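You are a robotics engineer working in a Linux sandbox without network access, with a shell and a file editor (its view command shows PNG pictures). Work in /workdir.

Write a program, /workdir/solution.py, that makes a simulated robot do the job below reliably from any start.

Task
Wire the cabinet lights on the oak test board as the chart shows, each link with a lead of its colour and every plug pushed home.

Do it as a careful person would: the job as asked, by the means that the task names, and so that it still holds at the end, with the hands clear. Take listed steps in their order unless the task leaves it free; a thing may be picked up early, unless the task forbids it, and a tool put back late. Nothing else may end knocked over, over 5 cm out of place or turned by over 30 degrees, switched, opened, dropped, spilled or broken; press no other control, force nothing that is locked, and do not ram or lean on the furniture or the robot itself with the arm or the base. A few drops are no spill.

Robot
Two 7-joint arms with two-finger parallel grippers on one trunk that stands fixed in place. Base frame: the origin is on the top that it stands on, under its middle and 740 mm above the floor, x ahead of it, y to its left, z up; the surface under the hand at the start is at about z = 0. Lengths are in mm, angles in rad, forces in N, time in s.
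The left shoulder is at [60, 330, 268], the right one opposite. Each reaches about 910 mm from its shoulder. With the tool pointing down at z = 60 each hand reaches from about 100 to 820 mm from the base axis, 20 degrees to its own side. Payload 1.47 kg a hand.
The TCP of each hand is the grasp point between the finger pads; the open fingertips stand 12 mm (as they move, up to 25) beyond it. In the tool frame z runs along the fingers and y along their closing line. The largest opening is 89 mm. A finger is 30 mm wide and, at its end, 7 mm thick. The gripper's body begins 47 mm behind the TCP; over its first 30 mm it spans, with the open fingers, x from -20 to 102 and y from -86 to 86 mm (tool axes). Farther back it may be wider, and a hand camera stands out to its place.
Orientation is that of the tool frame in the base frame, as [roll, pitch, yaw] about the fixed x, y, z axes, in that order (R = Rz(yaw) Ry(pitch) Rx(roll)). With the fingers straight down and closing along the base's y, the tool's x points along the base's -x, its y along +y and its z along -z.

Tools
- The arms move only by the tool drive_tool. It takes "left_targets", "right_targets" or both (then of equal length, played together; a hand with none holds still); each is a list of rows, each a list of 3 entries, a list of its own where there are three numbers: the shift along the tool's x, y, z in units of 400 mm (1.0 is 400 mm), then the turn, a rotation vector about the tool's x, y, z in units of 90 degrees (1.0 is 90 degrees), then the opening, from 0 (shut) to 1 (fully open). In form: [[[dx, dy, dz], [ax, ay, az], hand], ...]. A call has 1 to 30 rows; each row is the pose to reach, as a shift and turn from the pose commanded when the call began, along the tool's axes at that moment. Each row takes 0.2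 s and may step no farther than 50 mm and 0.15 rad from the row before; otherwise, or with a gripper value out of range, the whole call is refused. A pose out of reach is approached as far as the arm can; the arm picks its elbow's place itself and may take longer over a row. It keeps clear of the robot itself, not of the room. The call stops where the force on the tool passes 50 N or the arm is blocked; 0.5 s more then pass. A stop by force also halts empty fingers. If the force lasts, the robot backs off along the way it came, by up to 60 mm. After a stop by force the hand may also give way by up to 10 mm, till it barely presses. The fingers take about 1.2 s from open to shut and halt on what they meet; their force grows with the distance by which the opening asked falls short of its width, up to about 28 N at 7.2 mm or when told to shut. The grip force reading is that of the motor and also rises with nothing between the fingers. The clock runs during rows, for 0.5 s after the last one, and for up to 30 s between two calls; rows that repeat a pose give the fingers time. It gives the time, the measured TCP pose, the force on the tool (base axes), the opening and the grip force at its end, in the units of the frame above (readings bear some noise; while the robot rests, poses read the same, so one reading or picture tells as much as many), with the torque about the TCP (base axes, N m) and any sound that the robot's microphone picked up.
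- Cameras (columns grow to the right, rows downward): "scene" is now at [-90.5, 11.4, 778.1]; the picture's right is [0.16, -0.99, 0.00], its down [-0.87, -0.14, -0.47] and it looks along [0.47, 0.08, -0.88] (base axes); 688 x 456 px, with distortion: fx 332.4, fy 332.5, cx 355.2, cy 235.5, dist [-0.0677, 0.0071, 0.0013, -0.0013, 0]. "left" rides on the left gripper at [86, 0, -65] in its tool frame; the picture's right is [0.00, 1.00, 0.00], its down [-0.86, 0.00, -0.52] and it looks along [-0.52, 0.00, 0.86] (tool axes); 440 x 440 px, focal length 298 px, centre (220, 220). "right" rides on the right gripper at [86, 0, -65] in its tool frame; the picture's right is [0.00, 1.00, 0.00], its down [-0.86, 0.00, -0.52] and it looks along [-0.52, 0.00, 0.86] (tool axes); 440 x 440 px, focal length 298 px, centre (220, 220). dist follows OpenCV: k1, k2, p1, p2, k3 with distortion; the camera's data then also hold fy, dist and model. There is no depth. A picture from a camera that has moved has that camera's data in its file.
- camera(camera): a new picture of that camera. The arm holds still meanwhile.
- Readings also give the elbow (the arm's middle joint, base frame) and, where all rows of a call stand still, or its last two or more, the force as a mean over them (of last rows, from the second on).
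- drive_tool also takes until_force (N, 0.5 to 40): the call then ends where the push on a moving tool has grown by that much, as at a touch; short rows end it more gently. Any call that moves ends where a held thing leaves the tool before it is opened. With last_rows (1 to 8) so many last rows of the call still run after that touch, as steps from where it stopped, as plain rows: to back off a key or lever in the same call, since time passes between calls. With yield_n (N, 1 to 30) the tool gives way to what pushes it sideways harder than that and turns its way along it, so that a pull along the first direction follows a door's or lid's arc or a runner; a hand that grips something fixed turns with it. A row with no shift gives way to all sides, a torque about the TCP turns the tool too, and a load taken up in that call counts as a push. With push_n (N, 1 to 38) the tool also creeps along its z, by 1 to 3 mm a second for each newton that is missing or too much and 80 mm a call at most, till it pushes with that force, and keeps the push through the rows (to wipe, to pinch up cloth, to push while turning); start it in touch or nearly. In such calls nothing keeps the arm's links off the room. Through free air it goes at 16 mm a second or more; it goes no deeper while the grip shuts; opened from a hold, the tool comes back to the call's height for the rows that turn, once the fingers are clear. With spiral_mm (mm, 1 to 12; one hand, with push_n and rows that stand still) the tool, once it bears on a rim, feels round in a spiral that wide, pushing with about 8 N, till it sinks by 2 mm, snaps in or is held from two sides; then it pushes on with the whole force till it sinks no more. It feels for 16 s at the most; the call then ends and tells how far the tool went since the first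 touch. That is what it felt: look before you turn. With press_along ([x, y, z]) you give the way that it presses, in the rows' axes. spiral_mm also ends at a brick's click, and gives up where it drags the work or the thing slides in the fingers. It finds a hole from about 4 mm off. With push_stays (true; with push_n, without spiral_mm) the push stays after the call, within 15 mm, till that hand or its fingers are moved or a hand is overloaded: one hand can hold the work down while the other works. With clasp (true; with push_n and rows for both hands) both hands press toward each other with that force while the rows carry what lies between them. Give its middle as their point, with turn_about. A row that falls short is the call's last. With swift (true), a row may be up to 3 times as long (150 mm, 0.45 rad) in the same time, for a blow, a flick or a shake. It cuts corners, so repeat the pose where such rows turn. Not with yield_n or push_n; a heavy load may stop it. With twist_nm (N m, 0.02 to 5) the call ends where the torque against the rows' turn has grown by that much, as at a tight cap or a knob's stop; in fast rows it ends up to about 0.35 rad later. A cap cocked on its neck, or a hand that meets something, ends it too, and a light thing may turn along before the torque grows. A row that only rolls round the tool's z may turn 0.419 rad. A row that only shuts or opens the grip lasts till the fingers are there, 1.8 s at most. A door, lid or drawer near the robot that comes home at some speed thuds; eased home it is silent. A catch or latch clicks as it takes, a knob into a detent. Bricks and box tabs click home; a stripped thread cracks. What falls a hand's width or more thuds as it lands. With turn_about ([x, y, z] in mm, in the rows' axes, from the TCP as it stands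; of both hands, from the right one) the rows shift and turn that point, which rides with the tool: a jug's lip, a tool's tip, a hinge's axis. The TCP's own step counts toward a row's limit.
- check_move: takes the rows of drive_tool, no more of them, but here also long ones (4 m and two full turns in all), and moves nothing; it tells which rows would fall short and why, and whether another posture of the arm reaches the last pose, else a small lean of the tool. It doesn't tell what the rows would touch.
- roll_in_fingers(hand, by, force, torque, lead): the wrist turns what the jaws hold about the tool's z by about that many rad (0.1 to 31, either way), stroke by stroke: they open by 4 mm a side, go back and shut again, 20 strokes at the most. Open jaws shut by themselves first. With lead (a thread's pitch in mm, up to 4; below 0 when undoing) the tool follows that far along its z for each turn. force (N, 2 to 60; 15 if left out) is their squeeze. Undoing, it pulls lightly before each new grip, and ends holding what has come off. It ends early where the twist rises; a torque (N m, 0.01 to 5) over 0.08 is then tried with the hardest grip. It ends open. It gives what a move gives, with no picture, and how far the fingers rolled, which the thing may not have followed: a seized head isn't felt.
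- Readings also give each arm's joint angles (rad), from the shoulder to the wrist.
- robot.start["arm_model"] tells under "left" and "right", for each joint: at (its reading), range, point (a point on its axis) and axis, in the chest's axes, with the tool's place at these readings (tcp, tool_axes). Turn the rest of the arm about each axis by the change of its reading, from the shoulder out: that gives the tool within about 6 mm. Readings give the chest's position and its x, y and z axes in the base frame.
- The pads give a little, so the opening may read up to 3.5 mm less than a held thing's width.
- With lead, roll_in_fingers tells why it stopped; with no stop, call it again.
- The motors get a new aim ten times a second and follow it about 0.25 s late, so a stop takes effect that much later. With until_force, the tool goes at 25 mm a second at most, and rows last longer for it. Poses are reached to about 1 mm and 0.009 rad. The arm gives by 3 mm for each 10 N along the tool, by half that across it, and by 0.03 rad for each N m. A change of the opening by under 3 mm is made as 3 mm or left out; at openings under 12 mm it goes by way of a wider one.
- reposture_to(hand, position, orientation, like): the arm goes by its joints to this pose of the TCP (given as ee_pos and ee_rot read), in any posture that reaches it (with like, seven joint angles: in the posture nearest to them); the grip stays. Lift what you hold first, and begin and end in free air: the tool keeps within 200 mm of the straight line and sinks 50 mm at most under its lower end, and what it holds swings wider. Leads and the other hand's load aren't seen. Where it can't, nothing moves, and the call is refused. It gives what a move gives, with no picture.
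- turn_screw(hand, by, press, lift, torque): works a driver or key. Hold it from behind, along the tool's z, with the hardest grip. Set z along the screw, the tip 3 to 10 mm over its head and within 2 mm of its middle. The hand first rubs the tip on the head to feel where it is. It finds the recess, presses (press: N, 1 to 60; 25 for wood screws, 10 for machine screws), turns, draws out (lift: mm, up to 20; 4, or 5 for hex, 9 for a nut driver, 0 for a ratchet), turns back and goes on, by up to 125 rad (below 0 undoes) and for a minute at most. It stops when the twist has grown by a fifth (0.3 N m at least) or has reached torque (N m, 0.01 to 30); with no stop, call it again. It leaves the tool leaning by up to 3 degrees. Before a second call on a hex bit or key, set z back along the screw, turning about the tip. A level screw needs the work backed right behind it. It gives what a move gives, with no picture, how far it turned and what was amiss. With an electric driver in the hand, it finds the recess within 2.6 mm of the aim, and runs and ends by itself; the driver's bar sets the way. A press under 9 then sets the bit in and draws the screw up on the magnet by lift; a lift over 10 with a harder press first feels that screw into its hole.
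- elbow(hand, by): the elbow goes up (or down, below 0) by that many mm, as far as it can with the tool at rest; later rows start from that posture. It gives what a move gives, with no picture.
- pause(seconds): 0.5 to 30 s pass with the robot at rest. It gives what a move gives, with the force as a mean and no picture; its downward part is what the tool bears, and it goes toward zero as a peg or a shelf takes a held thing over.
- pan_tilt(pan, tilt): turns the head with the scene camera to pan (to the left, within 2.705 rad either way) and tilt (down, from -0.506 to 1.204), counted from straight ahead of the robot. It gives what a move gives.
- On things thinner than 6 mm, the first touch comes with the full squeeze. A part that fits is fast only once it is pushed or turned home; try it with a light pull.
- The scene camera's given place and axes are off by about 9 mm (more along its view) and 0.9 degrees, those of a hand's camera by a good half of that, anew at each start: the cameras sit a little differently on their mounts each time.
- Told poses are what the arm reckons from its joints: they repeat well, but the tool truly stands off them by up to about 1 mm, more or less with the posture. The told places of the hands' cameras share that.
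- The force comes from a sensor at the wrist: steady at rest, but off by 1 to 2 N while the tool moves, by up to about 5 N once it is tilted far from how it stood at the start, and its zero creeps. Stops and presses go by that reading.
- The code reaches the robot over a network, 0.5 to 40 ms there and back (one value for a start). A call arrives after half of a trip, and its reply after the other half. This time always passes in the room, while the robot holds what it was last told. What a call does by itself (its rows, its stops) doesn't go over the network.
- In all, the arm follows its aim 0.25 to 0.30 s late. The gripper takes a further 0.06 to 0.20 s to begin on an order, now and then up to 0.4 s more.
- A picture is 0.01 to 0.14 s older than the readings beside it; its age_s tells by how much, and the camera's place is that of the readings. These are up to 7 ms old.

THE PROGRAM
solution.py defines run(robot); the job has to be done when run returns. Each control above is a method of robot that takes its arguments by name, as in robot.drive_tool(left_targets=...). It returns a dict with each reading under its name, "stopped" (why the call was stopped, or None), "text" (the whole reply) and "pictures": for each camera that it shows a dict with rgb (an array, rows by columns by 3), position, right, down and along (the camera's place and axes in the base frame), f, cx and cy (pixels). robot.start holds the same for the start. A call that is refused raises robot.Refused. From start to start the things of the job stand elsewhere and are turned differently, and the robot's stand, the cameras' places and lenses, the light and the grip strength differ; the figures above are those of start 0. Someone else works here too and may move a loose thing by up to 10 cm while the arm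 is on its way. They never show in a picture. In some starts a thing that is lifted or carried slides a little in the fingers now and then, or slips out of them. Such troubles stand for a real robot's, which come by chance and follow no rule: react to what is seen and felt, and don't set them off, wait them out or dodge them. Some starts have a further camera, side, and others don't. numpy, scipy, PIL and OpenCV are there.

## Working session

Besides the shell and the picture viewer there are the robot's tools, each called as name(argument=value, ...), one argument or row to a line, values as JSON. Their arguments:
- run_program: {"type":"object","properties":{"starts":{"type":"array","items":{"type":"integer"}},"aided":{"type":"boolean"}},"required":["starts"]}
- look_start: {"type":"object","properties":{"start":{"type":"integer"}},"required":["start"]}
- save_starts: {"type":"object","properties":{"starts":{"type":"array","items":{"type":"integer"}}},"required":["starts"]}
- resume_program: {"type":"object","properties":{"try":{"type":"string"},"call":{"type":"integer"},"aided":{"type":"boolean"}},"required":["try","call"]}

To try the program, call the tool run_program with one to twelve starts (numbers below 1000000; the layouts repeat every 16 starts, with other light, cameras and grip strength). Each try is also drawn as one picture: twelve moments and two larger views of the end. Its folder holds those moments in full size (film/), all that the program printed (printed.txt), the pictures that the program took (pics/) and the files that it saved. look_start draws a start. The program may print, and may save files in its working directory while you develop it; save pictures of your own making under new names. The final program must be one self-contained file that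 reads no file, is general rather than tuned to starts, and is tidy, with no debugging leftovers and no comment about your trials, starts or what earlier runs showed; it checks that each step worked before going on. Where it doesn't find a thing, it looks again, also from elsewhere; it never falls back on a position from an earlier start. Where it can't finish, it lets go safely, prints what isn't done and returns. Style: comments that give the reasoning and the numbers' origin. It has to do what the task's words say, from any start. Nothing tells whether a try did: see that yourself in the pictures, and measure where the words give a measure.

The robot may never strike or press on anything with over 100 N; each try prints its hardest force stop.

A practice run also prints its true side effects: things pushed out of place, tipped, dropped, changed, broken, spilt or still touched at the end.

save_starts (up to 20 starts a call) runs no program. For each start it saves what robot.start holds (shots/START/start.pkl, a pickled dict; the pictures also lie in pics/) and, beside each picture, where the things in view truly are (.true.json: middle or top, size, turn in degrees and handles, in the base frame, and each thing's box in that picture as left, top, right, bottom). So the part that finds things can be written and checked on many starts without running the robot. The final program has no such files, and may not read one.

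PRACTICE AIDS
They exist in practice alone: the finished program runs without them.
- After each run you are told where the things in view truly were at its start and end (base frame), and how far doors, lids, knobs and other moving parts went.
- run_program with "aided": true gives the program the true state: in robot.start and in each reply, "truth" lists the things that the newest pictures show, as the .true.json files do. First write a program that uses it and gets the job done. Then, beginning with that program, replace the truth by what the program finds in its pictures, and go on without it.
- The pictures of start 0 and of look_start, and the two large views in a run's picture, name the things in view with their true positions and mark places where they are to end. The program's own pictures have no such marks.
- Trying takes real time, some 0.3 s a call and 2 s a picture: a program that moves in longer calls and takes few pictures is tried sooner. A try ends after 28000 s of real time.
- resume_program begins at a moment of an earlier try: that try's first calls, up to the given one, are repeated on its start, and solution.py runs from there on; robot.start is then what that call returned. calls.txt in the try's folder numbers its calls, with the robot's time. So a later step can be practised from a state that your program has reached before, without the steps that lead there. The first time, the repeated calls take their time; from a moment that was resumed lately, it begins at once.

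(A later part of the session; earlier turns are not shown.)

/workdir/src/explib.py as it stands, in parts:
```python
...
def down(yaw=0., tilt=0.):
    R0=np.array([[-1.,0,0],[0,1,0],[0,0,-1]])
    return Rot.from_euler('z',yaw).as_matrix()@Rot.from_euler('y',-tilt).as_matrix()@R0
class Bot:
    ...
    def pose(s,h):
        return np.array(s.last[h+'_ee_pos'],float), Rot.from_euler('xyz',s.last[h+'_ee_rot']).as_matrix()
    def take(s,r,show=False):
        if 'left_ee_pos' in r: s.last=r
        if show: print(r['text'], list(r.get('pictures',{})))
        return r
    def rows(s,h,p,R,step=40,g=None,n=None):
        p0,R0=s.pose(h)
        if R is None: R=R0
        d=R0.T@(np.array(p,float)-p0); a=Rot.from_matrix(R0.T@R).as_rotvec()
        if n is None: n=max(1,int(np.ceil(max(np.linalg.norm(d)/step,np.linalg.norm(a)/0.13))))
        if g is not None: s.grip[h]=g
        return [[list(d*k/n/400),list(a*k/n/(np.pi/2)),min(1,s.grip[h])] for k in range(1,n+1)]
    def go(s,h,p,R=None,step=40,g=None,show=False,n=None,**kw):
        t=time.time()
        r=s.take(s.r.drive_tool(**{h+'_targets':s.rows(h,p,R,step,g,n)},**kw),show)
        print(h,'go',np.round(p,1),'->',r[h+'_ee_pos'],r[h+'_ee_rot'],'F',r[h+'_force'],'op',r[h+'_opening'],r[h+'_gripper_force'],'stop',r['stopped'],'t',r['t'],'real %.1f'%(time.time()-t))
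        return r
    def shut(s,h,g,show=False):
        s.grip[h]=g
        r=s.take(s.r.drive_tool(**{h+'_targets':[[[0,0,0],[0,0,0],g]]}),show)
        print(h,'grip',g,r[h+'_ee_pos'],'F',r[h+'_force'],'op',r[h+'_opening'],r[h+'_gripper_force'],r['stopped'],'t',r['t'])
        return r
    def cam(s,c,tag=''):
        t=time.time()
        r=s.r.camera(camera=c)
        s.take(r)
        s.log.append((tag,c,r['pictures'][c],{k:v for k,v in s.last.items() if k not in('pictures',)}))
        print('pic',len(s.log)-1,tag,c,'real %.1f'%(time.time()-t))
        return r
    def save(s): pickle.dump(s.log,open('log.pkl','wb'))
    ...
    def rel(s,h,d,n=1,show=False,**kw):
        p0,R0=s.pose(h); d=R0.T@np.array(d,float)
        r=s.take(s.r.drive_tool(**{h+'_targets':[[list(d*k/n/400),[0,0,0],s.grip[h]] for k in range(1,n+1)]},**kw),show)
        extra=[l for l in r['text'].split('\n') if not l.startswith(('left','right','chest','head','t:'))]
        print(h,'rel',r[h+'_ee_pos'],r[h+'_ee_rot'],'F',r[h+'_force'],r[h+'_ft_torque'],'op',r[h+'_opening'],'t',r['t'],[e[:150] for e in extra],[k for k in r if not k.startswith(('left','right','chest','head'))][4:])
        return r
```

```bash
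cd /workdir; cat > tmp/v.py <<'EOF'
import pickle, cv2, numpy as np
L=pickle.load(open('runs/004_start0/log.pkl','rb'))
ims=[l[2]['rgb'][:,:,::-1] for l in L]
def z(im): return cv2.resize(np.ascontiguousarray(im[250:410,193:273]),None,fx=3,fy=3,interpolation=cv2.INTER_CUBIC)
cv2.imwrite('tmp/a.png',np.vstack([np.hstack([z(i) for i in ims[1:15:2]]),np.hstack([z(i) for i in ims[2:15:2]])]))
EOF
python3 tmp/v.py
cat > src/e4.py <<'EOF'
def run(robot):
    b=Bot(robot); h='left'
    b.go('right',[400,-400,200],down(),g=1)
    def job(h,px,py,yaw,sy,dy,dz,spiral,pull=True):
        print('=====',sy,dy,dz,spiral)
        px-=5*np.cos(yaw); py-=5*np.sin(yaw)
        b.go(h,[px,py,90],down(yaw),g=0.3)
        b.go(h,[px,py,26],down(yaw),step=15)
        b.shut(h,0); b.cam(h,'shut')
        z=b.pose(h)[0][2]-6.5+36
        b.go(h,[px,py,80],down(yaw),step=15)
        b.go(h,[440,sy,80],down(0))
        p=np.array([452,sy+dy,z+dz]); b.go(h,p,down(),step=15); b.cam(h,'front')
        b.rel(h,[14,0,0],n=14,until_force=3)
        kw=dict(spiral_mm=spiral) if spiral else {}
        r=b.rel(h,[0,0,0],n=20,push_n=25,press_along=[-1,0,0],**kw); print(r['text'].split('head pan')[1])
        b.cam(h,'in')
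        r=b.rel(h,[0,0,0],n=2)
        if pull:
          for i in range(8):
            r=b.rel(h,[-1.5,0,0])
        b.cam(h,'pull')
        b.shut(h,0.27)
        b.rel(h,[0,0,60],n=3); b.cam(h,'free')
    job('left',401,125.5,-0.105,121,2.5,0,4)
    job('left',377,299,0.35,211.5,0,2,4)
    job('left',418,185,-0.33,166,0,0,0,False)
    b.go(h,[400,500,200],down()); b.cam('scene')
    b.save()
EOF
cat src/explib.py src/e4.py > solution.py
```

```text
(no output)
```

View /workdir/tmp/a.png

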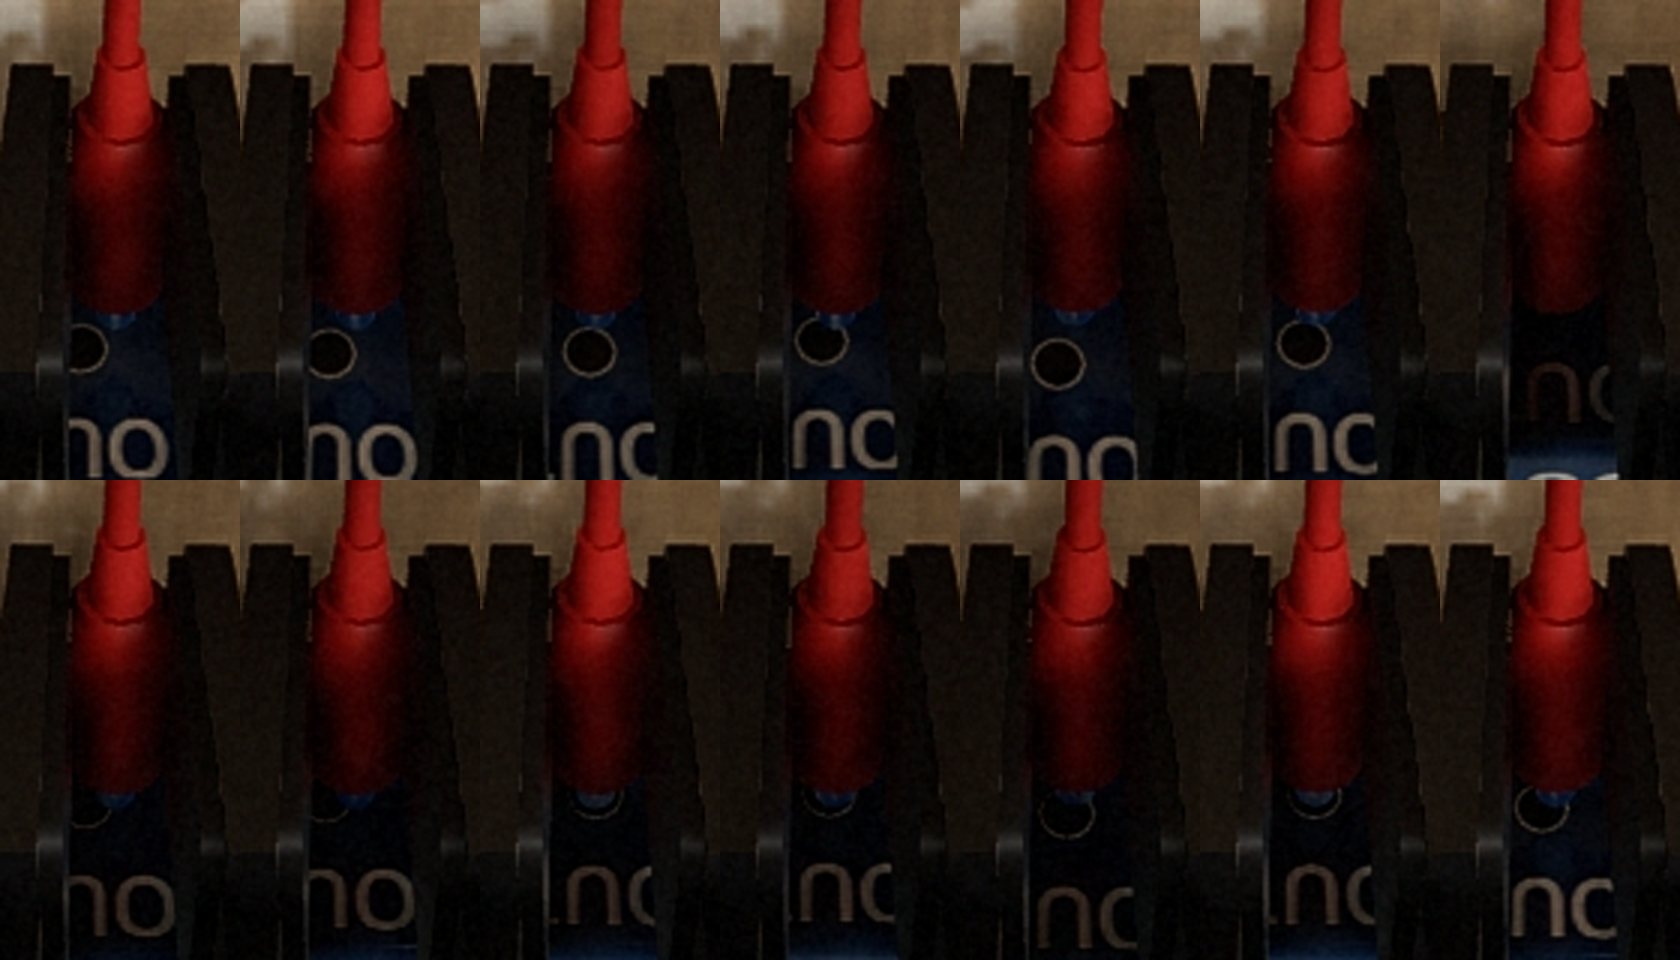

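run_program(
  starts=[0],
)

```text
start 0: the program ran to its end; ended at 76 s after 67 calls; force stops 0; side effects: none; picture: runs/005_start0/film.png
truly, at the start (base frame, mm): yellow lead middle [256.0, 277.0, 4.0]; yellow plug middle [353.0, 353.0, 7.0], turned -65.0 degrees; yellow plug middle [377.0, 299.0, 7.0], turned -70.0 degrees; red lead middle [321.0, 256.0, 3.0]; red plug middle [443.0, 240.0, 7.0], turned -109.0 degrees; red plug middle [418.0, 185.0, 7.0], turned -109.0 degrees; red lead middle [279.0, 109.0, 3.0]; red plug middle [401.0, 125.0, 7.0], turned -96.0 degrees; red plug middle [392.0, 65.0, 7.0], turned -94.0 degrees; black lead middle [314.0, 37.0, 4.0]; black plug middle [430.0, -5.0, 7.0], turned -123.0 degrees; black plug middle [396.0, -55.0, 7.0], turned -126.0 degrees; black lead middle [333.0, -206.0, 3.0]; black plug middle [432.0, -133.0, 7.0], turned -68.0 degrees; black plug middle [455.0, -189.0, 7.0], turned -68.0 degrees; black lead middle [262.0, -313.0, 3.0]
truly, at the end (base frame, mm): yellow lead middle [283.0, 250.0, 4.0]; yellow plug middle [352.0, 355.0, 6.0], turned -66.0 degrees; yellow plug middle [429.0, 229.0, 6.0], turned -89.0 degrees; red lead middle [346.0, 212.0, 11.0]; red plug middle [444.0, 242.0, 6.0], turned -110.0 degrees; red plug middle [476.0, 165.0, 36.0], turned -90.0 degrees; red lead middle [320.0, 125.0, 3.0]; red plug middle [463.0, 120.0, 7.0], turned -98.0 degrees; red plug middle [393.0, 62.0, 7.0], turned -89.0 degrees; black lead middle [314.0, 38.0, 4.0]; black plug middle [429.0, -6.0, 7.0], turned -123.0 degrees; black plug middle [395.0, -56.0, 6.0], turned -126.0 degrees; black lead middle [333.0, -206.0, 3.0]; black plug middle [432.0, -133.0, 7.0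], turned -68.0 degrees; black plug middle [455.0, -189.0, 7.0], turned -68.0 degrees; black lead middle [262.0, -313.0, 3.0]
4 [] []
left rel [471.1, 211.2, 56.2] [3.141, -0.031, 3.135] F [10.4, -0.5, -5.7] [0.01, -0.1, -0.01] op 12.8 t 49.1 [] []
left rel [465.7, 211.5, 56.5] [3.14, -0.038, 3.135] F [2.7, -0.2, 0.2] [0.04, -0.05, 0.0] op 12.8 t 49.9 [] []
left rel [463.0, 211.5, 56.6] [3.14, -0.042, 3.134] F [-1.3, 0.3, 1.1] [0.02, -0.01, 0.0] op 12.8 t 50.7 ['heard: pop'] ['pictures']
left rel [461.9, 211.7, 56.6] [3.14, -0.042, 3.134] F [0.0, 0.2, 0.1] [0.05, 0.02, 0.01] op 12.8 t 51.5 [] []
pic 8 pull left real 0.8
left grip 0.27 [461.9, 211.7, 56.6] F [0.1, 0.0, -0.2] op 24.3 0.1 None t 52.7
left rel [461.5, 212.2, 116.0] [3.14, -0.042, 3.134] F [0.1, 0.1, -0.1] [-0.01, 0.03, -0.01] op 24.3 t 53.9 [] []
pic 9 free left real 0.8
===== 166 0 0 0
left go [413.3 186.6  90. ] -> [413.5, 185.8, 89.8] [-3.141, 0.002, 2.813] F [0.0, 0.0, -0.3] op 27.2 0.1 stop None t 55.1 real 1.2
left go [413.3 186.6  26. ] -> [413.2, 186.7, 26.3] [-3.141, 0.002, 2.815] F [0.0, 0.3, 0.0] op 27.2 0.2 stop None t 57.9 real 3.6
left grip 0 [413.0, 186.9, 26.3] F [-0.1, -0.1, 0.1] op 12.8 27.3 None t 59.2
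pic 10 shut left real 0.9
left go [413.3 186.6  80. ] -> [413.8, 186.4, 80.0] [3.138, -0.007, 2.807] F [-0.1, 0.0, -0.5] op 12.8 27.6 stop None t 60.6 real 3.9
left go [440 166  80] -> [440.7, 165.8, 80.5] [3.142, 0.004, -3.14] F [0.0, -0.1, -0.2] op 12.8 27.9 stop None t 61.8 real 4.6
left go [452.  166.   55.8] -> [451.1, 165.6, 55.7] [3.141, 0.003, 3.14] F [-0.1, -0.1, -0.1] op 12.8 27.8 stop None t 62.8 real 3.3
pic 11 front left real 0.9
left rel [458.1, 165.4, 55.5] [-3.14, 0.003, 3.14] F [-0.3, -0.5, -0.1] [0.0, -0.02, -0.02] op 12.8 t 65.2 ["stopped in row 10 (left hand): the force on the tool changed by as much as was asked; the commanded pose now lies on the row's line, as far along as t"] ['pictures']
left rel [468.8, 165.3, 54.4] [3.136, -0.023, 3.135] F [-24.5, 2.8, 9.2] [0.07, 0.3, 0.09] op 12.8 t 69.8 ['heard: snap'] ['pictures']
, tilt: [0.162, 1.08]
heard: snap
pic 12 in left real 1.9
left rel [468.8, 165.3, 54.4] [3.136, -0.023, 3.135] F [-24.2, 2.7, 9.2] [0.07, 0.32, 0.08] op 12.8 t 70.8 [] []
pic 13 pull left real 0.9
left grip 0.27 [468.7, 165.3, 54.5] F [-0.1, 0.0, -0.1] op 24.3 0.1 None t 72.4
left rel [479.0, 166.6, 115.6] [-3.138, -0.002, 3.138] F [-0.2, 0.0, -0.3] [0.0, -0.02, 0.0] op 24.3 t 73.6 [] []
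pic 14 free left real 1.0
left go [400 500 200] -> [399.2, 499.6, 200.7] [-3.137, 0.0, 3.14] F [-0.1, -0.3, -0.1] op 24.3 0.1 stop None t 76.0 real 2.8
pic 15  scene real 2.4
```

```bash
cd /workdir; cut -c1-300 runs/005_start0/printed.txt | sed 's/op 12.8 28.2 stop None//; s/real.*//' | grep -v ^pic | grep -v " go "
```

```text
===== 121 2.5 0 4
left grip 0 [396.0, 125.7, 25.3] F [0.0, -0.1, 0.0] op 12.8 27.6 None t 7.3
left rel [461.5, 123.6, 54.2] [3.14, 0.002, -3.141] F [-0.7, 0.1, -0.3] [-0.01, -0.01, 0.0] op 12.8 t 13.9 ["stopped in row 14 (left hand): the force on the tool changed by as much as was asked; the commanded pose now lies on the row's line, as far along as t"] ['pictures']
left rel [472.2, 119.4, 55.6] [3.133, -0.059, 3.138] F [-1.2, 0.2, -0.3] [-0.01, -0.01, 0.01] op 12.8 t 19.5 ['the left tool went since the first touch: [10.6, -3.9, 2.4]', 'heard: snap', 'stopped in row 20 (left hand): it sank and bears again, or is held from two sides; the commanded pose is now th
, tilt: [0.162, 1.08]
heard: snap
stopped in row 20 (left hand): it sank and bears again, or is held from two sides; the commanded pose is now the measured one
left rel [472.2, 119.4, 55.6] [3.131, -0.059, 3.138] F [-1.0, 0.1, 0.2] [-0.01, 0.0, 0.0] op 12.8 t 20.5 [] []
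left rel [472.2, 119.4, 55.6] [3.131, -0.058, 3.138] F [2.5, 0.2, -1.2] [-0.01, -0.04, -0.01] op 12.8 t 21.3 [] []
left rel [472.1, 119.4, 55.5] [3.131, -0.052, 3.14] F [6.7, 0.0, -3.4] [-0.02, -0.1, -0.01] op 12.8 t 22.1 [] []
left rel [471.3, 119.4, 55.4] [3.133, -0.052, 3.138] F [7.9, -1.2, -4.0] [-0.03, -0.09, -0.04] op 12.8 t 22.9 [] []
left rel [469.6, 119.5, 55.5] [3.133, -0.052, 3.138] F [8.0, -1.4, -3.9] [0.0, -0.07, -0.04] op 12.8 t 23.7 [] []
left rel [463.5, 119.7, 55.7] [3.131, -0.058, 3.136] F [-0.8, -0.1, 1.0] [0.02, -0.04, 0.0] op 12.8 t 24.4 ['heard: pop'] ['pictures']
left rel [463.4, 119.6, 55.7] [3.131, -0.06, 3.136] F [-0.4, -0.3, 0.1] [0.01, 0.01, -0.01] op 12.8 t 25.2 [] []
left rel [461.6, 118.8, 55.5] [3.131, -0.06, 3.136] F [0.0, -0.2, -0.2] [0.03, 0.0, 0.0] op 12.8 t 26.0 [] []
left rel [460.2, 118.8, 55.4] [3.131, -0.06, 3.136] F [0.1, 0.0, -0.2] [0.01, 0.01, 0.0] op 12.8 t 26.8 [] []
left grip 0.27 [460.2, 119.6, 55.4] F [0.1, 0.0, 0.1] op 24.3 0.1 None t 27.8
left rel [460.3, 120.0, 114.9] [3.131, -0.058, 3.136] F [0.0, -0.1, -0.1] [0.01, 0.0, -0.01] op 24.3 t 28.9 [] []
===== 211.5 0 2 4
left grip 0 [372.4, 297.5, 26.2] F [0.0, -0.1, 0.3] op 12.8 27.8 None t 33.7
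left rel [460.6, 211.9, 56.7] [-3.14, -0.005, 3.141] F [-1.4, -0.3, -1.7] [-0.01, 0.07, -0.02] op 12.8 t 40.5 ["stopped in row 13 (left hand): the force on the tool changed by as much as was asked; the commanded pose now lies on the row's line, as far along as t"] ['pictures']
left rel [473.8, 211.5, 56.3] [3.14, -0.04, 3.136] F [-1.7, 0.3, -0.5] [0.0, -0.05, 0.03] op 12.8 t 44.3 ['the left tool went since the first touch: [10.6, -0.1, 0.0]', 'heard: snap', 'stopped in row 17 (left hand): it sank and bears again, or is held from two sides; the commanded pose is now the me
, tilt: [0.162, 1.08]
heard: snap
stopped in row 17 (left hand): it sank and bears again, or is held from two sides; the commanded pose is now the measured one
left rel [473.8, 211.5, 56.3] [3.14, -0.04, 3.135] F [-1.0, 0.2, -0.4] [0.02, -0.06, 0.02] op 12.8 t 45.3 [] []
left rel [473.8, 211.5, 56.3] [3.14, -0.039, 3.136] F [2.5, 0.5, -1.2] [0.02, -0.1, 0.02] op 12.8 t 46.0 [] []
left rel [473.7, 211.5, 56.2] [3.14, -0.035, 3.136] F [7.3, 0.7, -3.7] [0.03, -0.11, 0.02] op 12.8 t 46.8 [] []
left rel [473.6, 211.6, 56.2] [3.141, -0.031, 3.135] F [10.0, -0.6, -5.6] [0.01, -0.13, -0.01] op 12.8 t 47.6 [] []
left rel [471.7, 211.4, 56.2] [3.141, -0.031, 3.135] F [10.2, -0.2, -5.3] [0.02, -0.14, 0.0] op 12.8 t 48.4 [] []
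left rel [471.1, 211.2, 56.2] [3.141, -0.031, 3.135] F [10.4, -0.5, -5.7] [0.01, -0.1, -0.01] op 12.8 t 49.1 [] []
left rel [465.7, 211.5, 56.5] [3.14, -0.038, 3.135] F [2.7, -0.2, 0.2] [0.04, -0.05, 0.0] op 12.8 t 49.9 [] []
left rel [463.0, 211.5, 56.6] [3.14, -0.042, 3.134] F [-1.3, 0.3, 1.1] [0.02, -0.01, 0.0] op 12.8 t 50.7 ['heard: pop'] ['pictures']
left rel [461.9, 211.7, 56.6] [3.14, -0.042, 3.134] F [0.0, 0.2, 0.1] [0.05, 0.02, 0.01] op 12.8 t 51.5 [] []
left grip 0.27 [461.9, 211.7, 56.6] F [0.1, 0.0, -0.2] op 24.3 0.1 None t 52.7
left rel [461.5, 212.2, 116.0] [3.14, -0.042, 3.134] F [0.1, 0.1, -0.1] [-0.01, 0.03, -0.01] op 24.3 t 53.9 [] []
===== 166 0 0 0
left grip 0 [413.0, 186.9, 26.3] F [-0.1, -0.1, 0.1] op 12.8 27.3 None t 59.2
left rel [458.1, 165.4, 55.5] [-3.14, 0.003, 3.14] F [-0.3, -0.5, -0.1] [0.0, -0.02, -0.02] op 12.8 t 65.2 ["stopped in row 10 (left hand): the force on the tool changed by as much as was asked; the commanded pose now lies on the row's line, as far along as t"] ['pictures']
left rel [468.8, 165.3, 54.4] [3.136, -0.023, 3.135] F [-24.5, 2.8, 9.2] [0.07, 0.3, 0.09] op 12.8 t 69.8 ['heard: snap'] ['pictures']
, tilt: [0.162, 1.08]
heard: snap
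left rel [468.8, 165.3, 54.4] [3.136, -0.023, 3.135] F [-24.2, 2.7, 9.2] [0.07, 0.32, 0.08] op 12.8 t 70.8 [] []
left grip 0.27 [468.7, 165.3, 54.5] F [-0.1, 0.0, -0.1] op 24.3 0.1 None t 72.4
left rel [479.0, 166.6, 115.6] [-3.138, -0.002, 3.138] F [-0.2, 0.0, -0.3] [0.0, -0.02, 0.0] op 24.3 t 73.6 [] []
```

```bash
cd /workdir; cat > tmp/g.py <<'EOF'
import pickle, cv2, numpy as np
def ray(p,u,v):
    K=np.array([[p['f'],0,p['cx']],[0,p.get('fy',p['f']),p['cy']],[0,0,1]])
    n=cv2.undistortPoints(np.array([[[u,v]]],float),K,np.array(p.get('dist',np.zeros(5))))[0,0]
    return p['right']*n[0]+p['down']*n[1]+p['along']
def hit(p,u,v,z=0):
    d=ray(p,u,v); return (p['position']+d*(z-p['position'][2])/d[2]).round(0)
P=lambda i:pickle.load(open(f'shots/{i}/start.pkl','rb'))['pictures']['scene']
p=P(0); print('table 0',hit(p,206,92),hit(p,568,135),hit(p,645,444),hit(p,72,343))
p=P(2); print('table 2',hit(p,141,596-456),hit(p,521,565-456),hit(p,650,814-456),hit(p,68,905-456))
p=P(12); print('table 12',hit(p,76,134),hit(p,522,72))
p=P(5); print('table 5',hit(p,1205-688,124),hit(p,747-688,404))
p=P(13); print('table 13',hit(p,1276-688,153),hit(p,1317-688,455))
p=P(3); print('table 3',hit(p,1368-688,762-456))
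p=P(7)
for nm,(u,v) in dict(br=(880,490),tl=(295,17),tr=(935,47)).items():
    print(nm,[hit(p,170+u/3.4,10+v/3.4,z).tolist() for z in (0,200,250,300)])
print(hit(p,170+50/3.4,10+528/3.4),hit(p,170+1328/3.4,10+685/3.4))
EOF
python3 tmp/g.py
cat >> src/explib.py <<'EOF'
    def both(s,pl,Rl,pr,Rr,g=None):
        n=max(len(s.rows('left',pl,Rl,45)),len(s.rows('right',pr,Rr,45)))
        r=s.take(s.r.drive_tool(left_targets=s.rows('left',pl,Rl,g=g,n=n),right_targets=s.rows('right',pr,Rr,g=g,n=n)))
        print('both',r['left_ee_pos'],r['right_ee_pos'],r['left_elbow'],r['right_elbow'],r['left_joint angles'],r['right_joint angles'],r['stopped'])
    def grips(s,g):
        s.grip={'left':g,'right':g}
        row=[[[0,0,0],[0,0,0],g]]
        s.take(s.r.drive_tool(left_targets=row,right_targets=row))
EOF
cat > src/e5.py <<'EOF'
def run(robot):
    b=Bot(robot)
    b.both([280,480,200],down(),[280,-480,200],down())
    b.cam('scene','scene')
    b.both([250,480,90],down(),[250,-480,90],down())
    for g in (1,0.6,0.3):
        b.grips(g); b.cam('left','fing'); b.cam('right','fing')
    b.both([383,230,313],down(0,-0.3),[383,-230,313],down(0,-0.3),g=1)
    b.grips(1)
    b.cam('left','over'); b.cam('right','over')
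    for yl,yr in ((380,-60),(230,-200),(80,-340)):
        b.both([470,yl,110],down(0,0.15),[470,yr,110],down(0,0.15))
        b.cam('left','sock'); b.cam('right','sock')
    b.save()
EOF
cat src/explib.py src/e5.py > solution.py
```

```text
table 0 [808. 699.   0.] [ 808. -557.   -0.] [ -73. -608.    0.] [-73. 694.   0.]
table 2 [852. 612.  -0.] [ 831. -752.    0.] [ -57. -724.    0.] [-64. 596.   0.]
table 12 [780. 602.   0.] [ 753. -717.    0.]
table 5 [ 828. -661.    0.] [-72. 698.   0.]
table 13 [ 835. -597.    0.] [ -63. -589.    0.]
table 3 [ -75. -793.    0.]
br [[631.0, -51.0, 0.0], [447.0, -35.0, 200.0], [401.0, -30.0, 250.0], [355.0, -26.0, 300.0]]
tl [[1162.0, 575.0, 0.0], [842.0, 431.0, 200.0], [762.0, 395.0, 250.0], [682.0, 359.0, 300.0]]
tr [[1221.0, -61.0, 0.0], [886.0, -42.0, 200.0], [802.0, -37.0, 250.0], [718.0, -32.0, 300.0]]
[489. 553.   0.] [ 512. -375.    0.]
```

```bash
cd /workdir; cat > src/e5.py <<'EOF'
def run(robot):
    b=Bot(robot)
    b.both([260,330,250],down(0,-0.3),[260,-330,250],down(0,-0.3))
    b.cam('scene','scene')
    for g in (1,0.6,0.3):
        b.grips(g); b.cam('left','fing'); b.cam('right','fing')
    b.both([383,230,313],down(0,-0.3),[383,-230,313],down(0,-0.3),g=1)
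    b.grips(1)
    b.cam('left','over'); b.cam('right','over')
    for yl,yr in ((380,-60),(230,-200),(80,-340)):
        b.both([470,yl,110],down(0,0.15),[470,yr,110],down(0,0.15))
        b.cam('left','sock'); b.cam('right','sock')
    b.take(robot.pan_tilt(pan=-1.3,tilt=0.8)); b.cam('scene','wall')
    b.save()
EOF
cat src/explib.py src/e5.py > solution.py
```

```text
(no output)
```

run_program(
  starts=[0,13],
)

```text
start 0: the program ran to its end; ended at 15 s after 26 calls; force stops 0; side effects: none; picture: runs/006_start0/film.png
truly, at the start (base frame, mm): yellow lead middle [256.0, 277.0, 4.0]; yellow plug middle [353.0, 353.0, 7.0], turned -65.0 degrees; yellow plug middle [377.0, 299.0, 7.0], turned -70.0 degrees; red lead middle [321.0, 256.0, 3.0]; red plug middle [443.0, 240.0, 7.0], turned -109.0 degrees; red plug middle [418.0, 185.0, 7.0], turned -109.0 degrees; red lead middle [279.0, 109.0, 3.0]; red plug middle [401.0, 125.0, 7.0], turned -96.0 degrees; red plug middle [392.0, 65.0, 7.0], turned -94.0 degrees; black lead middle [314.0, 37.0, 4.0]; black plug middle [430.0, -5.0, 7.0], turned -123.0 degrees; black plug middle [396.0, -55.0, 7.0], turned -126.0 degrees; black lead middle [333.0, -206.0, 3.0]; black plug middle [432.0, -133.0, 7.0], turned -68.0 degrees; black plug middle [455.0, -189.0, 7.0], turned -68.0 degrees; black lead middle [262.0, -313.0, 3.0]
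truly, at the end (base frame, mm): red plug middle [418.0, 185.0, 7.0], turned -109.0 degrees; red plug middle [401.0, 125.0, 7.0], turned -96.0 degrees; red plug middle [392.0, 65.0, 7.0], turned -94.0 degrees; black lead middle [314.0, 37.0, 4.0]; black plug middle [430.0, -5.0, 7.0], turned -123.0 degrees; black plug middle [396.0, -55.0, 7.0], turned -126.0 degrees; black lead middle [333.0, -206.0, 3.0]; black plug middle [432.0, -133.0, 7.0], turned -68.0 degrees; black plug middle [455.0, -189.0, 7.0], turned -68.0 degrees; black lead middle [262.0, -313.0, 3.0]; black plug middle [378.0, -272.0, 7.0], turned -85.0 degrees; black plug middle [384.0, -332.0, 7.0], turned -85.0 degrees; wiring chart middle [696.0, -40.0, 133.0], turned -90.0 degrees
both [260.1, 329.6, 250.2] [258.5, -329.7, 249.5] [-35.8, 534.9, 461.0] [-80.0, -434.0, 509.0] [0.983, -0.997, -0.691, 2.519, -0.396, 1.751, -2.531] [0.522, -0.787, -0.4, 2.546, -0.195, 1.634, -2.854] None
pic 0 scene scene real 1.3
pic 1 fing left real 0.6
pic 2 fing right real 0.5
pic 3 fing left real 0.7
pic 4 fing right real 0.5
pic 5 fing left real 0.7
pic 6 fing right real 0.5
both [383.9, 230.2, 312.5] [383.3, -229.7, 312.8] [82.0, 427.0, 548.1] [52.9, -361.1, 563.8] [1.363, -0.421, -0.918, 2.0, -0.182, 1.676, -2.604] [0.684, -0.248, -0.38, 2.007, 0.0, 1.653, -2.815] None
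pic 7 over left real 0.6
pic 8 over right real 0.5
both [468.3, 380.5, 110.0] [469.6, -60.1, 110.7] [73.0, 463.0, 534.1] [136.2, -266.0, 549.0] [1.267, -0.459, -1.424, 2.512, -0.717, 0.679, -2.754] [0.808, 0.164, -0.202, 2.248, -0.091, 0.614, -2.457] None
pic 9 sock left real 0.8
pic 10 sock right real 0.5
both [471.4, 229.6, 109.5] [470.8, -199.8, 109.5] [117.1, 391.0, 554.0] [104.0, -318.1, 562.0] [1.653, -0.253, -1.421, 2.494, -0.527, 0.599, -2.494] [0.628, -0.024, -0.311, 2.492, -0.096, 0.527, -2.752] None
pic 11 sock left real 0.7
pic 12 sock right real 0.5
both [469.6, 79.8, 109.3] [469.3, -340.6, 110.5] [181.9, 349.0, 539.0] [84.1, -351.9, 564.0] [2.587, -0.325, -1.993, 2.262, -0.606, 0.702, -2.124] [0.618, -0.119, -0.656, 2.571, -0.141, 0.517, -3.056] None
pic 13 sock left real 1.2
pic 14 sock right real 0.4
pic 15 wall scene real 1.0

start 13: the program ran to its end; ended at 16 s after 26 calls; force stops 0; side effects: none; picture: runs/006_start13/film.png
truly, at the start (base frame, mm): yellow lead middle [323.0, 404.0, 3.0]; yellow plug middle [432.0, 462.0, 7.0], turned -76.0 degrees; yellow plug middle [446.0, 404.0, 7.0], turned -76.0 degrees; red lead middle [276.0, 212.0, 4.0]; red plug middle [376.0, 274.0, 7.0], turned -74.0 degrees; red plug middle [398.0, 226.0, 7.0], turned -73.0 degrees; red lead middle [339.0, 193.0, 3.0]; red plug middle [458.0, 180.0, 7.0], turned -107.0 degrees; red plug middle [440.0, 125.0, 7.0], turned -111.0 degrees; black lead middle [243.0, 50.0, 3.0]; black plug middle [364.0, 70.0, 7.0], turned -95.0 degrees; black plug middle [359.0, 11.0, 7.0], turned -95.0 degrees; black lead middle [315.0, -118.0, 3.0]; black plug middle [419.0, -51.0, 7.0], turned -71.0 degrees; black plug middle [438.0, -108.0,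 7.0], turned -71.0 degrees; black lead middle [283.0, -222.0, 3.0]
truly, at the end (base frame, mm): red lead middle [339.0, 193.0, 3.0]; red plug middle [458.0, 180.0, 7.0], turned -107.0 degrees; red plug middle [440.0, 125.0, 7.0], turned -111.0 degrees; black plug middle [359.0, 11.0, 7.0], turned -95.0 degrees; black lead middle [315.0, -118.0, 3.0]; black plug middle [419.0, -51.0, 7.0], turned -71.0 degrees; black plug middle [438.0, -108.0, 7.0], turned -71.0 degrees; black lead middle [283.0, -222.0, 3.0]; black plug middle [406.0, -209.0, 7.0], turned -98.0 degrees; black plug middle [397.0, -269.0, 7.0], turned -98.0 degrees; wiring chart middle [684.0, 107.0, 133.0], turned -88.0 degrees
both [260.3, 330.3, 250.5] [260.8, -329.9, 250.6] [-54.9, 497.1, 485.9] [-83.1, -406.0, 517.9] [0.819, -0.892, -0.6, 2.525, -0.319, 1.698, -2.658] [0.393, -0.742, -0.302, 2.541, -0.145, 1.62, -2.93] None
pic 0 scene scene real 1.3
pic 1 fing left real 0.8
pic 2 fing right real 0.5
pic 3 fing left real 0.7
pic 4 fing right real 0.5
pic 5 fing left real 0.7
pic 6 fing right real 0.5
both [382.7, 229.3, 312.9] [383.0, -229.6, 312.8] [64.0, 393.9, 559.1] [52.2, -355.2, 564.9] [1.079, -0.321, -0.709, 2.009, -0.087, 1.655, -2.714] [0.604, -0.239, -0.311, 2.007, 0.012, 1.653, -2.829] None
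pic 7 over left real 0.5
pic 8 over right real 0.4
both [469.8, 379.9, 109.8] [470.2, -59.6, 110.4] [81.0, 399.0, 557.0] [137.9, -269.1, 548.9] [1.101, -0.232, -1.257, 2.539, -0.368, 0.56, -3.002] [0.733, 0.162, -0.127, 2.25, -0.113, 0.609, -2.442] None
pic 9 sock left real 0.9
pic 10 sock right real 0.6
both [469.4, 229.8, 109.4] [470.2, -200.5, 109.9] [103.0, 348.0, 561.9] [103.1, -318.1, 562.0] [1.33, -0.106, -1.087, 2.519, -0.269, 0.539, -2.683] [0.562, -0.028, -0.246, 2.494, -0.098, 0.527, -2.745] None
pic 11 sock left real 0.8
pic 12 sock right real 0.5
both [469.3, 79.5, 110.7] [470.6, -340.5, 110.7] [108.8, 241.9, 548.0] [86.1, -353.8, 564.0] [1.489, 0.208, -0.918, 2.295, 0.145, 0.595, -2.663] [0.675, -0.117, -0.714, 2.56, -0.145, 0.524, -3.063] None
pic 13 sock left real 1.2
pic 14 sock right real 0.4
pic 15 wall scene real 1.0
```

```bash
cd /workdir; cat > tmp/v.py <<'EOF'
import pickle, cv2, numpy as np
L=pickle.load(open('runs/006_start13/log.pkl','rb'))
ims=[l[2]['rgb'][:,:,::-1] for l in L]
a=np.vstack([np.hstack([ims[i] for i in (1,3,5,7)]),np.hstack([ims[i] for i in (2,4,6,8)])])
b=np.zeros((456,1760,3),np.uint8); b[:,:688]=ims[0]; b[:,688:1376]=ims[15]
cv2.imwrite('tmp/a.png',np.vstack([a,b]))
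EOF
python3 tmp/v.py
```

```text
(no output)
```

View /workdir/tmp/a.png

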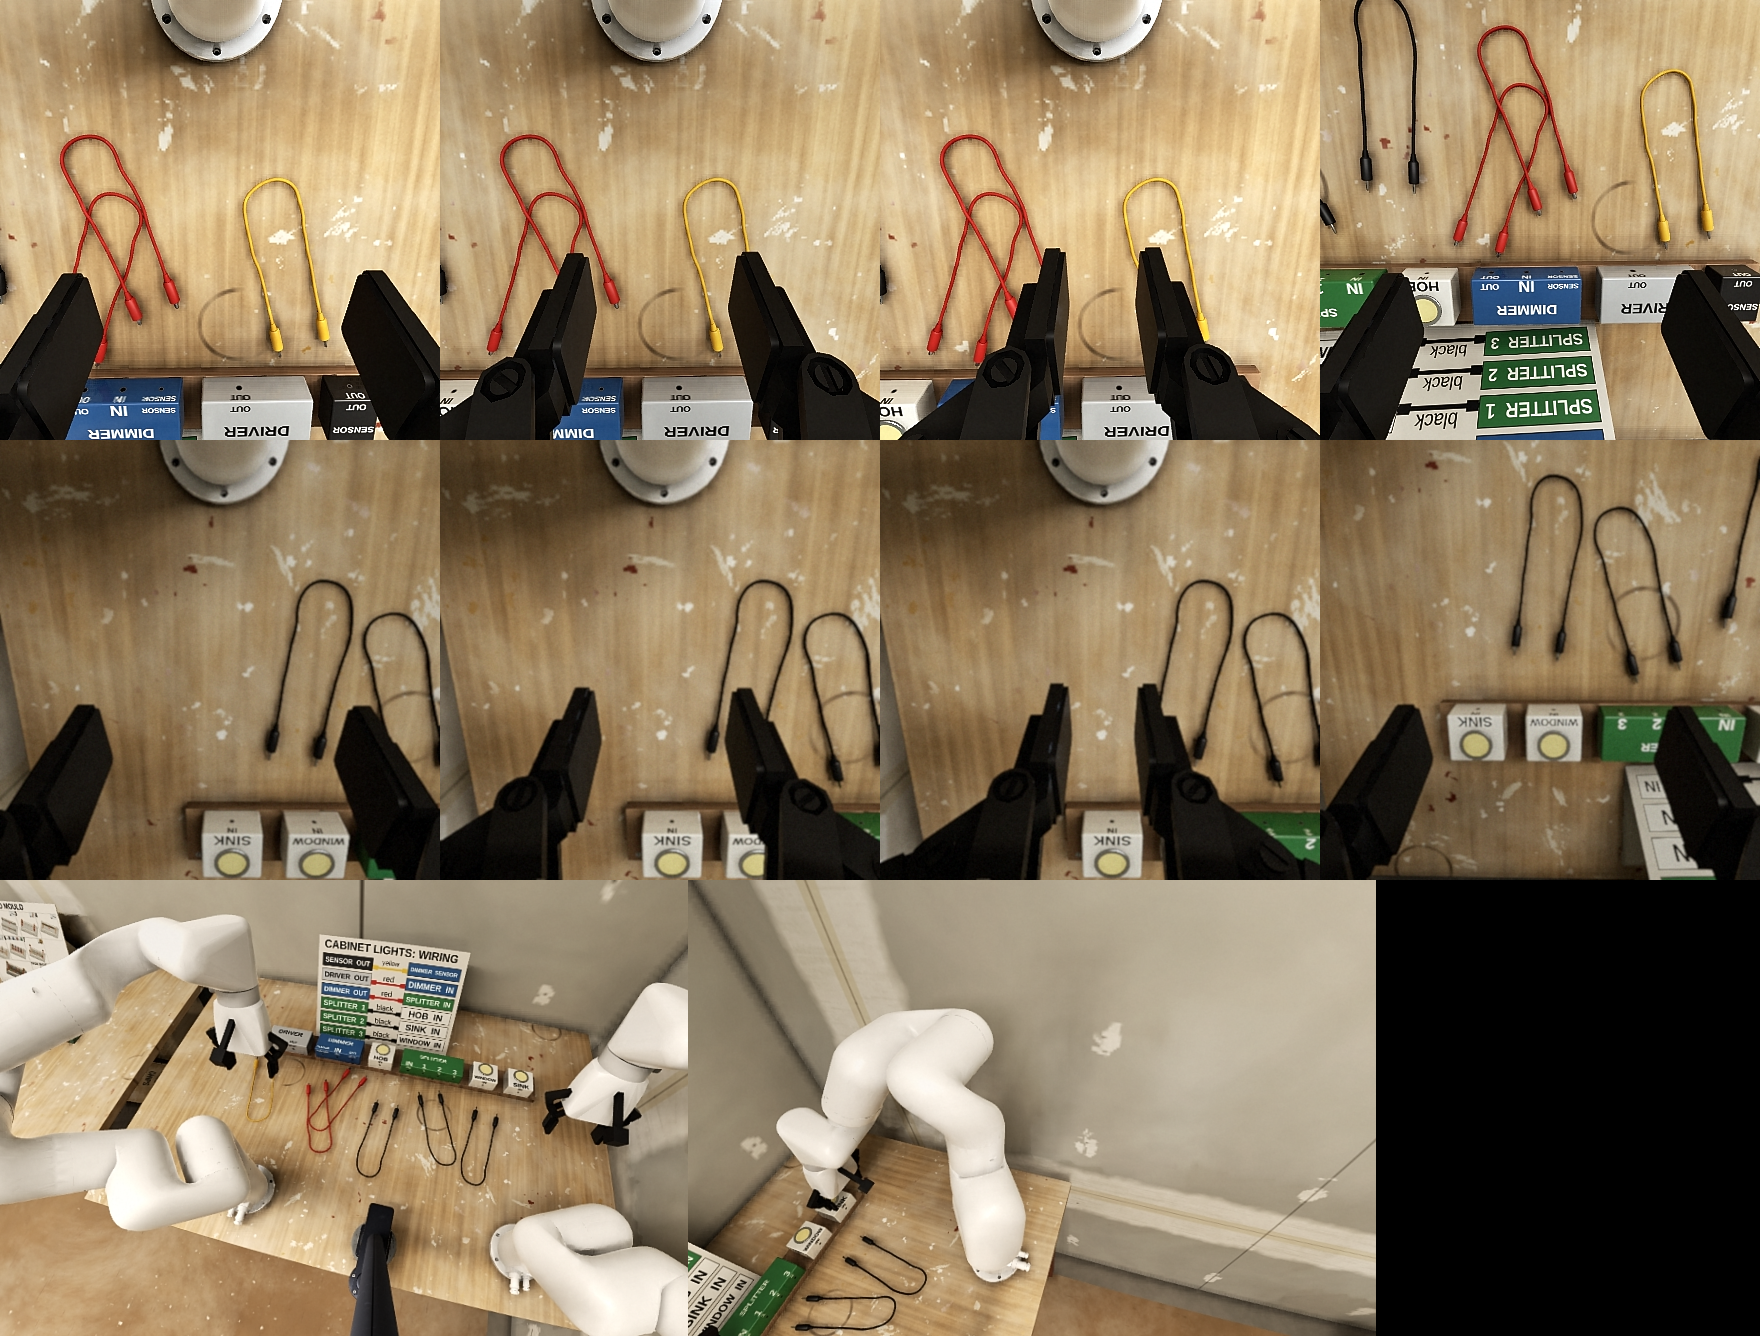

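```bash
cd /workdir; cat > src/e5.py <<'EOF'
def print(*a,**k): pass
def run(robot):
    b=Bot(robot)
    def cam(c,tag):
        r=b.cam(c,tag); b.log[-1][3]['truth']=r.get('truth')
    b.both([260,330,250],down(0,-0.3),[260,-330,250],down(0,-0.3))
    cam('scene','scene')
    for g in (1,0.6,0.3):
        b.grips(g); cam('left','fing'); cam('right','fing')
    b.both([383,230,313],down(0,-0.3),[383,-230,313],down(0,-0.3),g=1)
    b.grips(1)
    cam('left','over'); cam('right','over')
    for yl,yr in ((380,-60),(230,-200),(80,-340)):
        b.both([470,yl,110],down(0,0.15),[470,yr,110],down(0,0.15))
        b.grips(1)
        cam('left','sock'); cam('right','sock')
    b.save()
EOF
cat src/explib.py src/e5.py > solution.py
```

```text
(no output)
```

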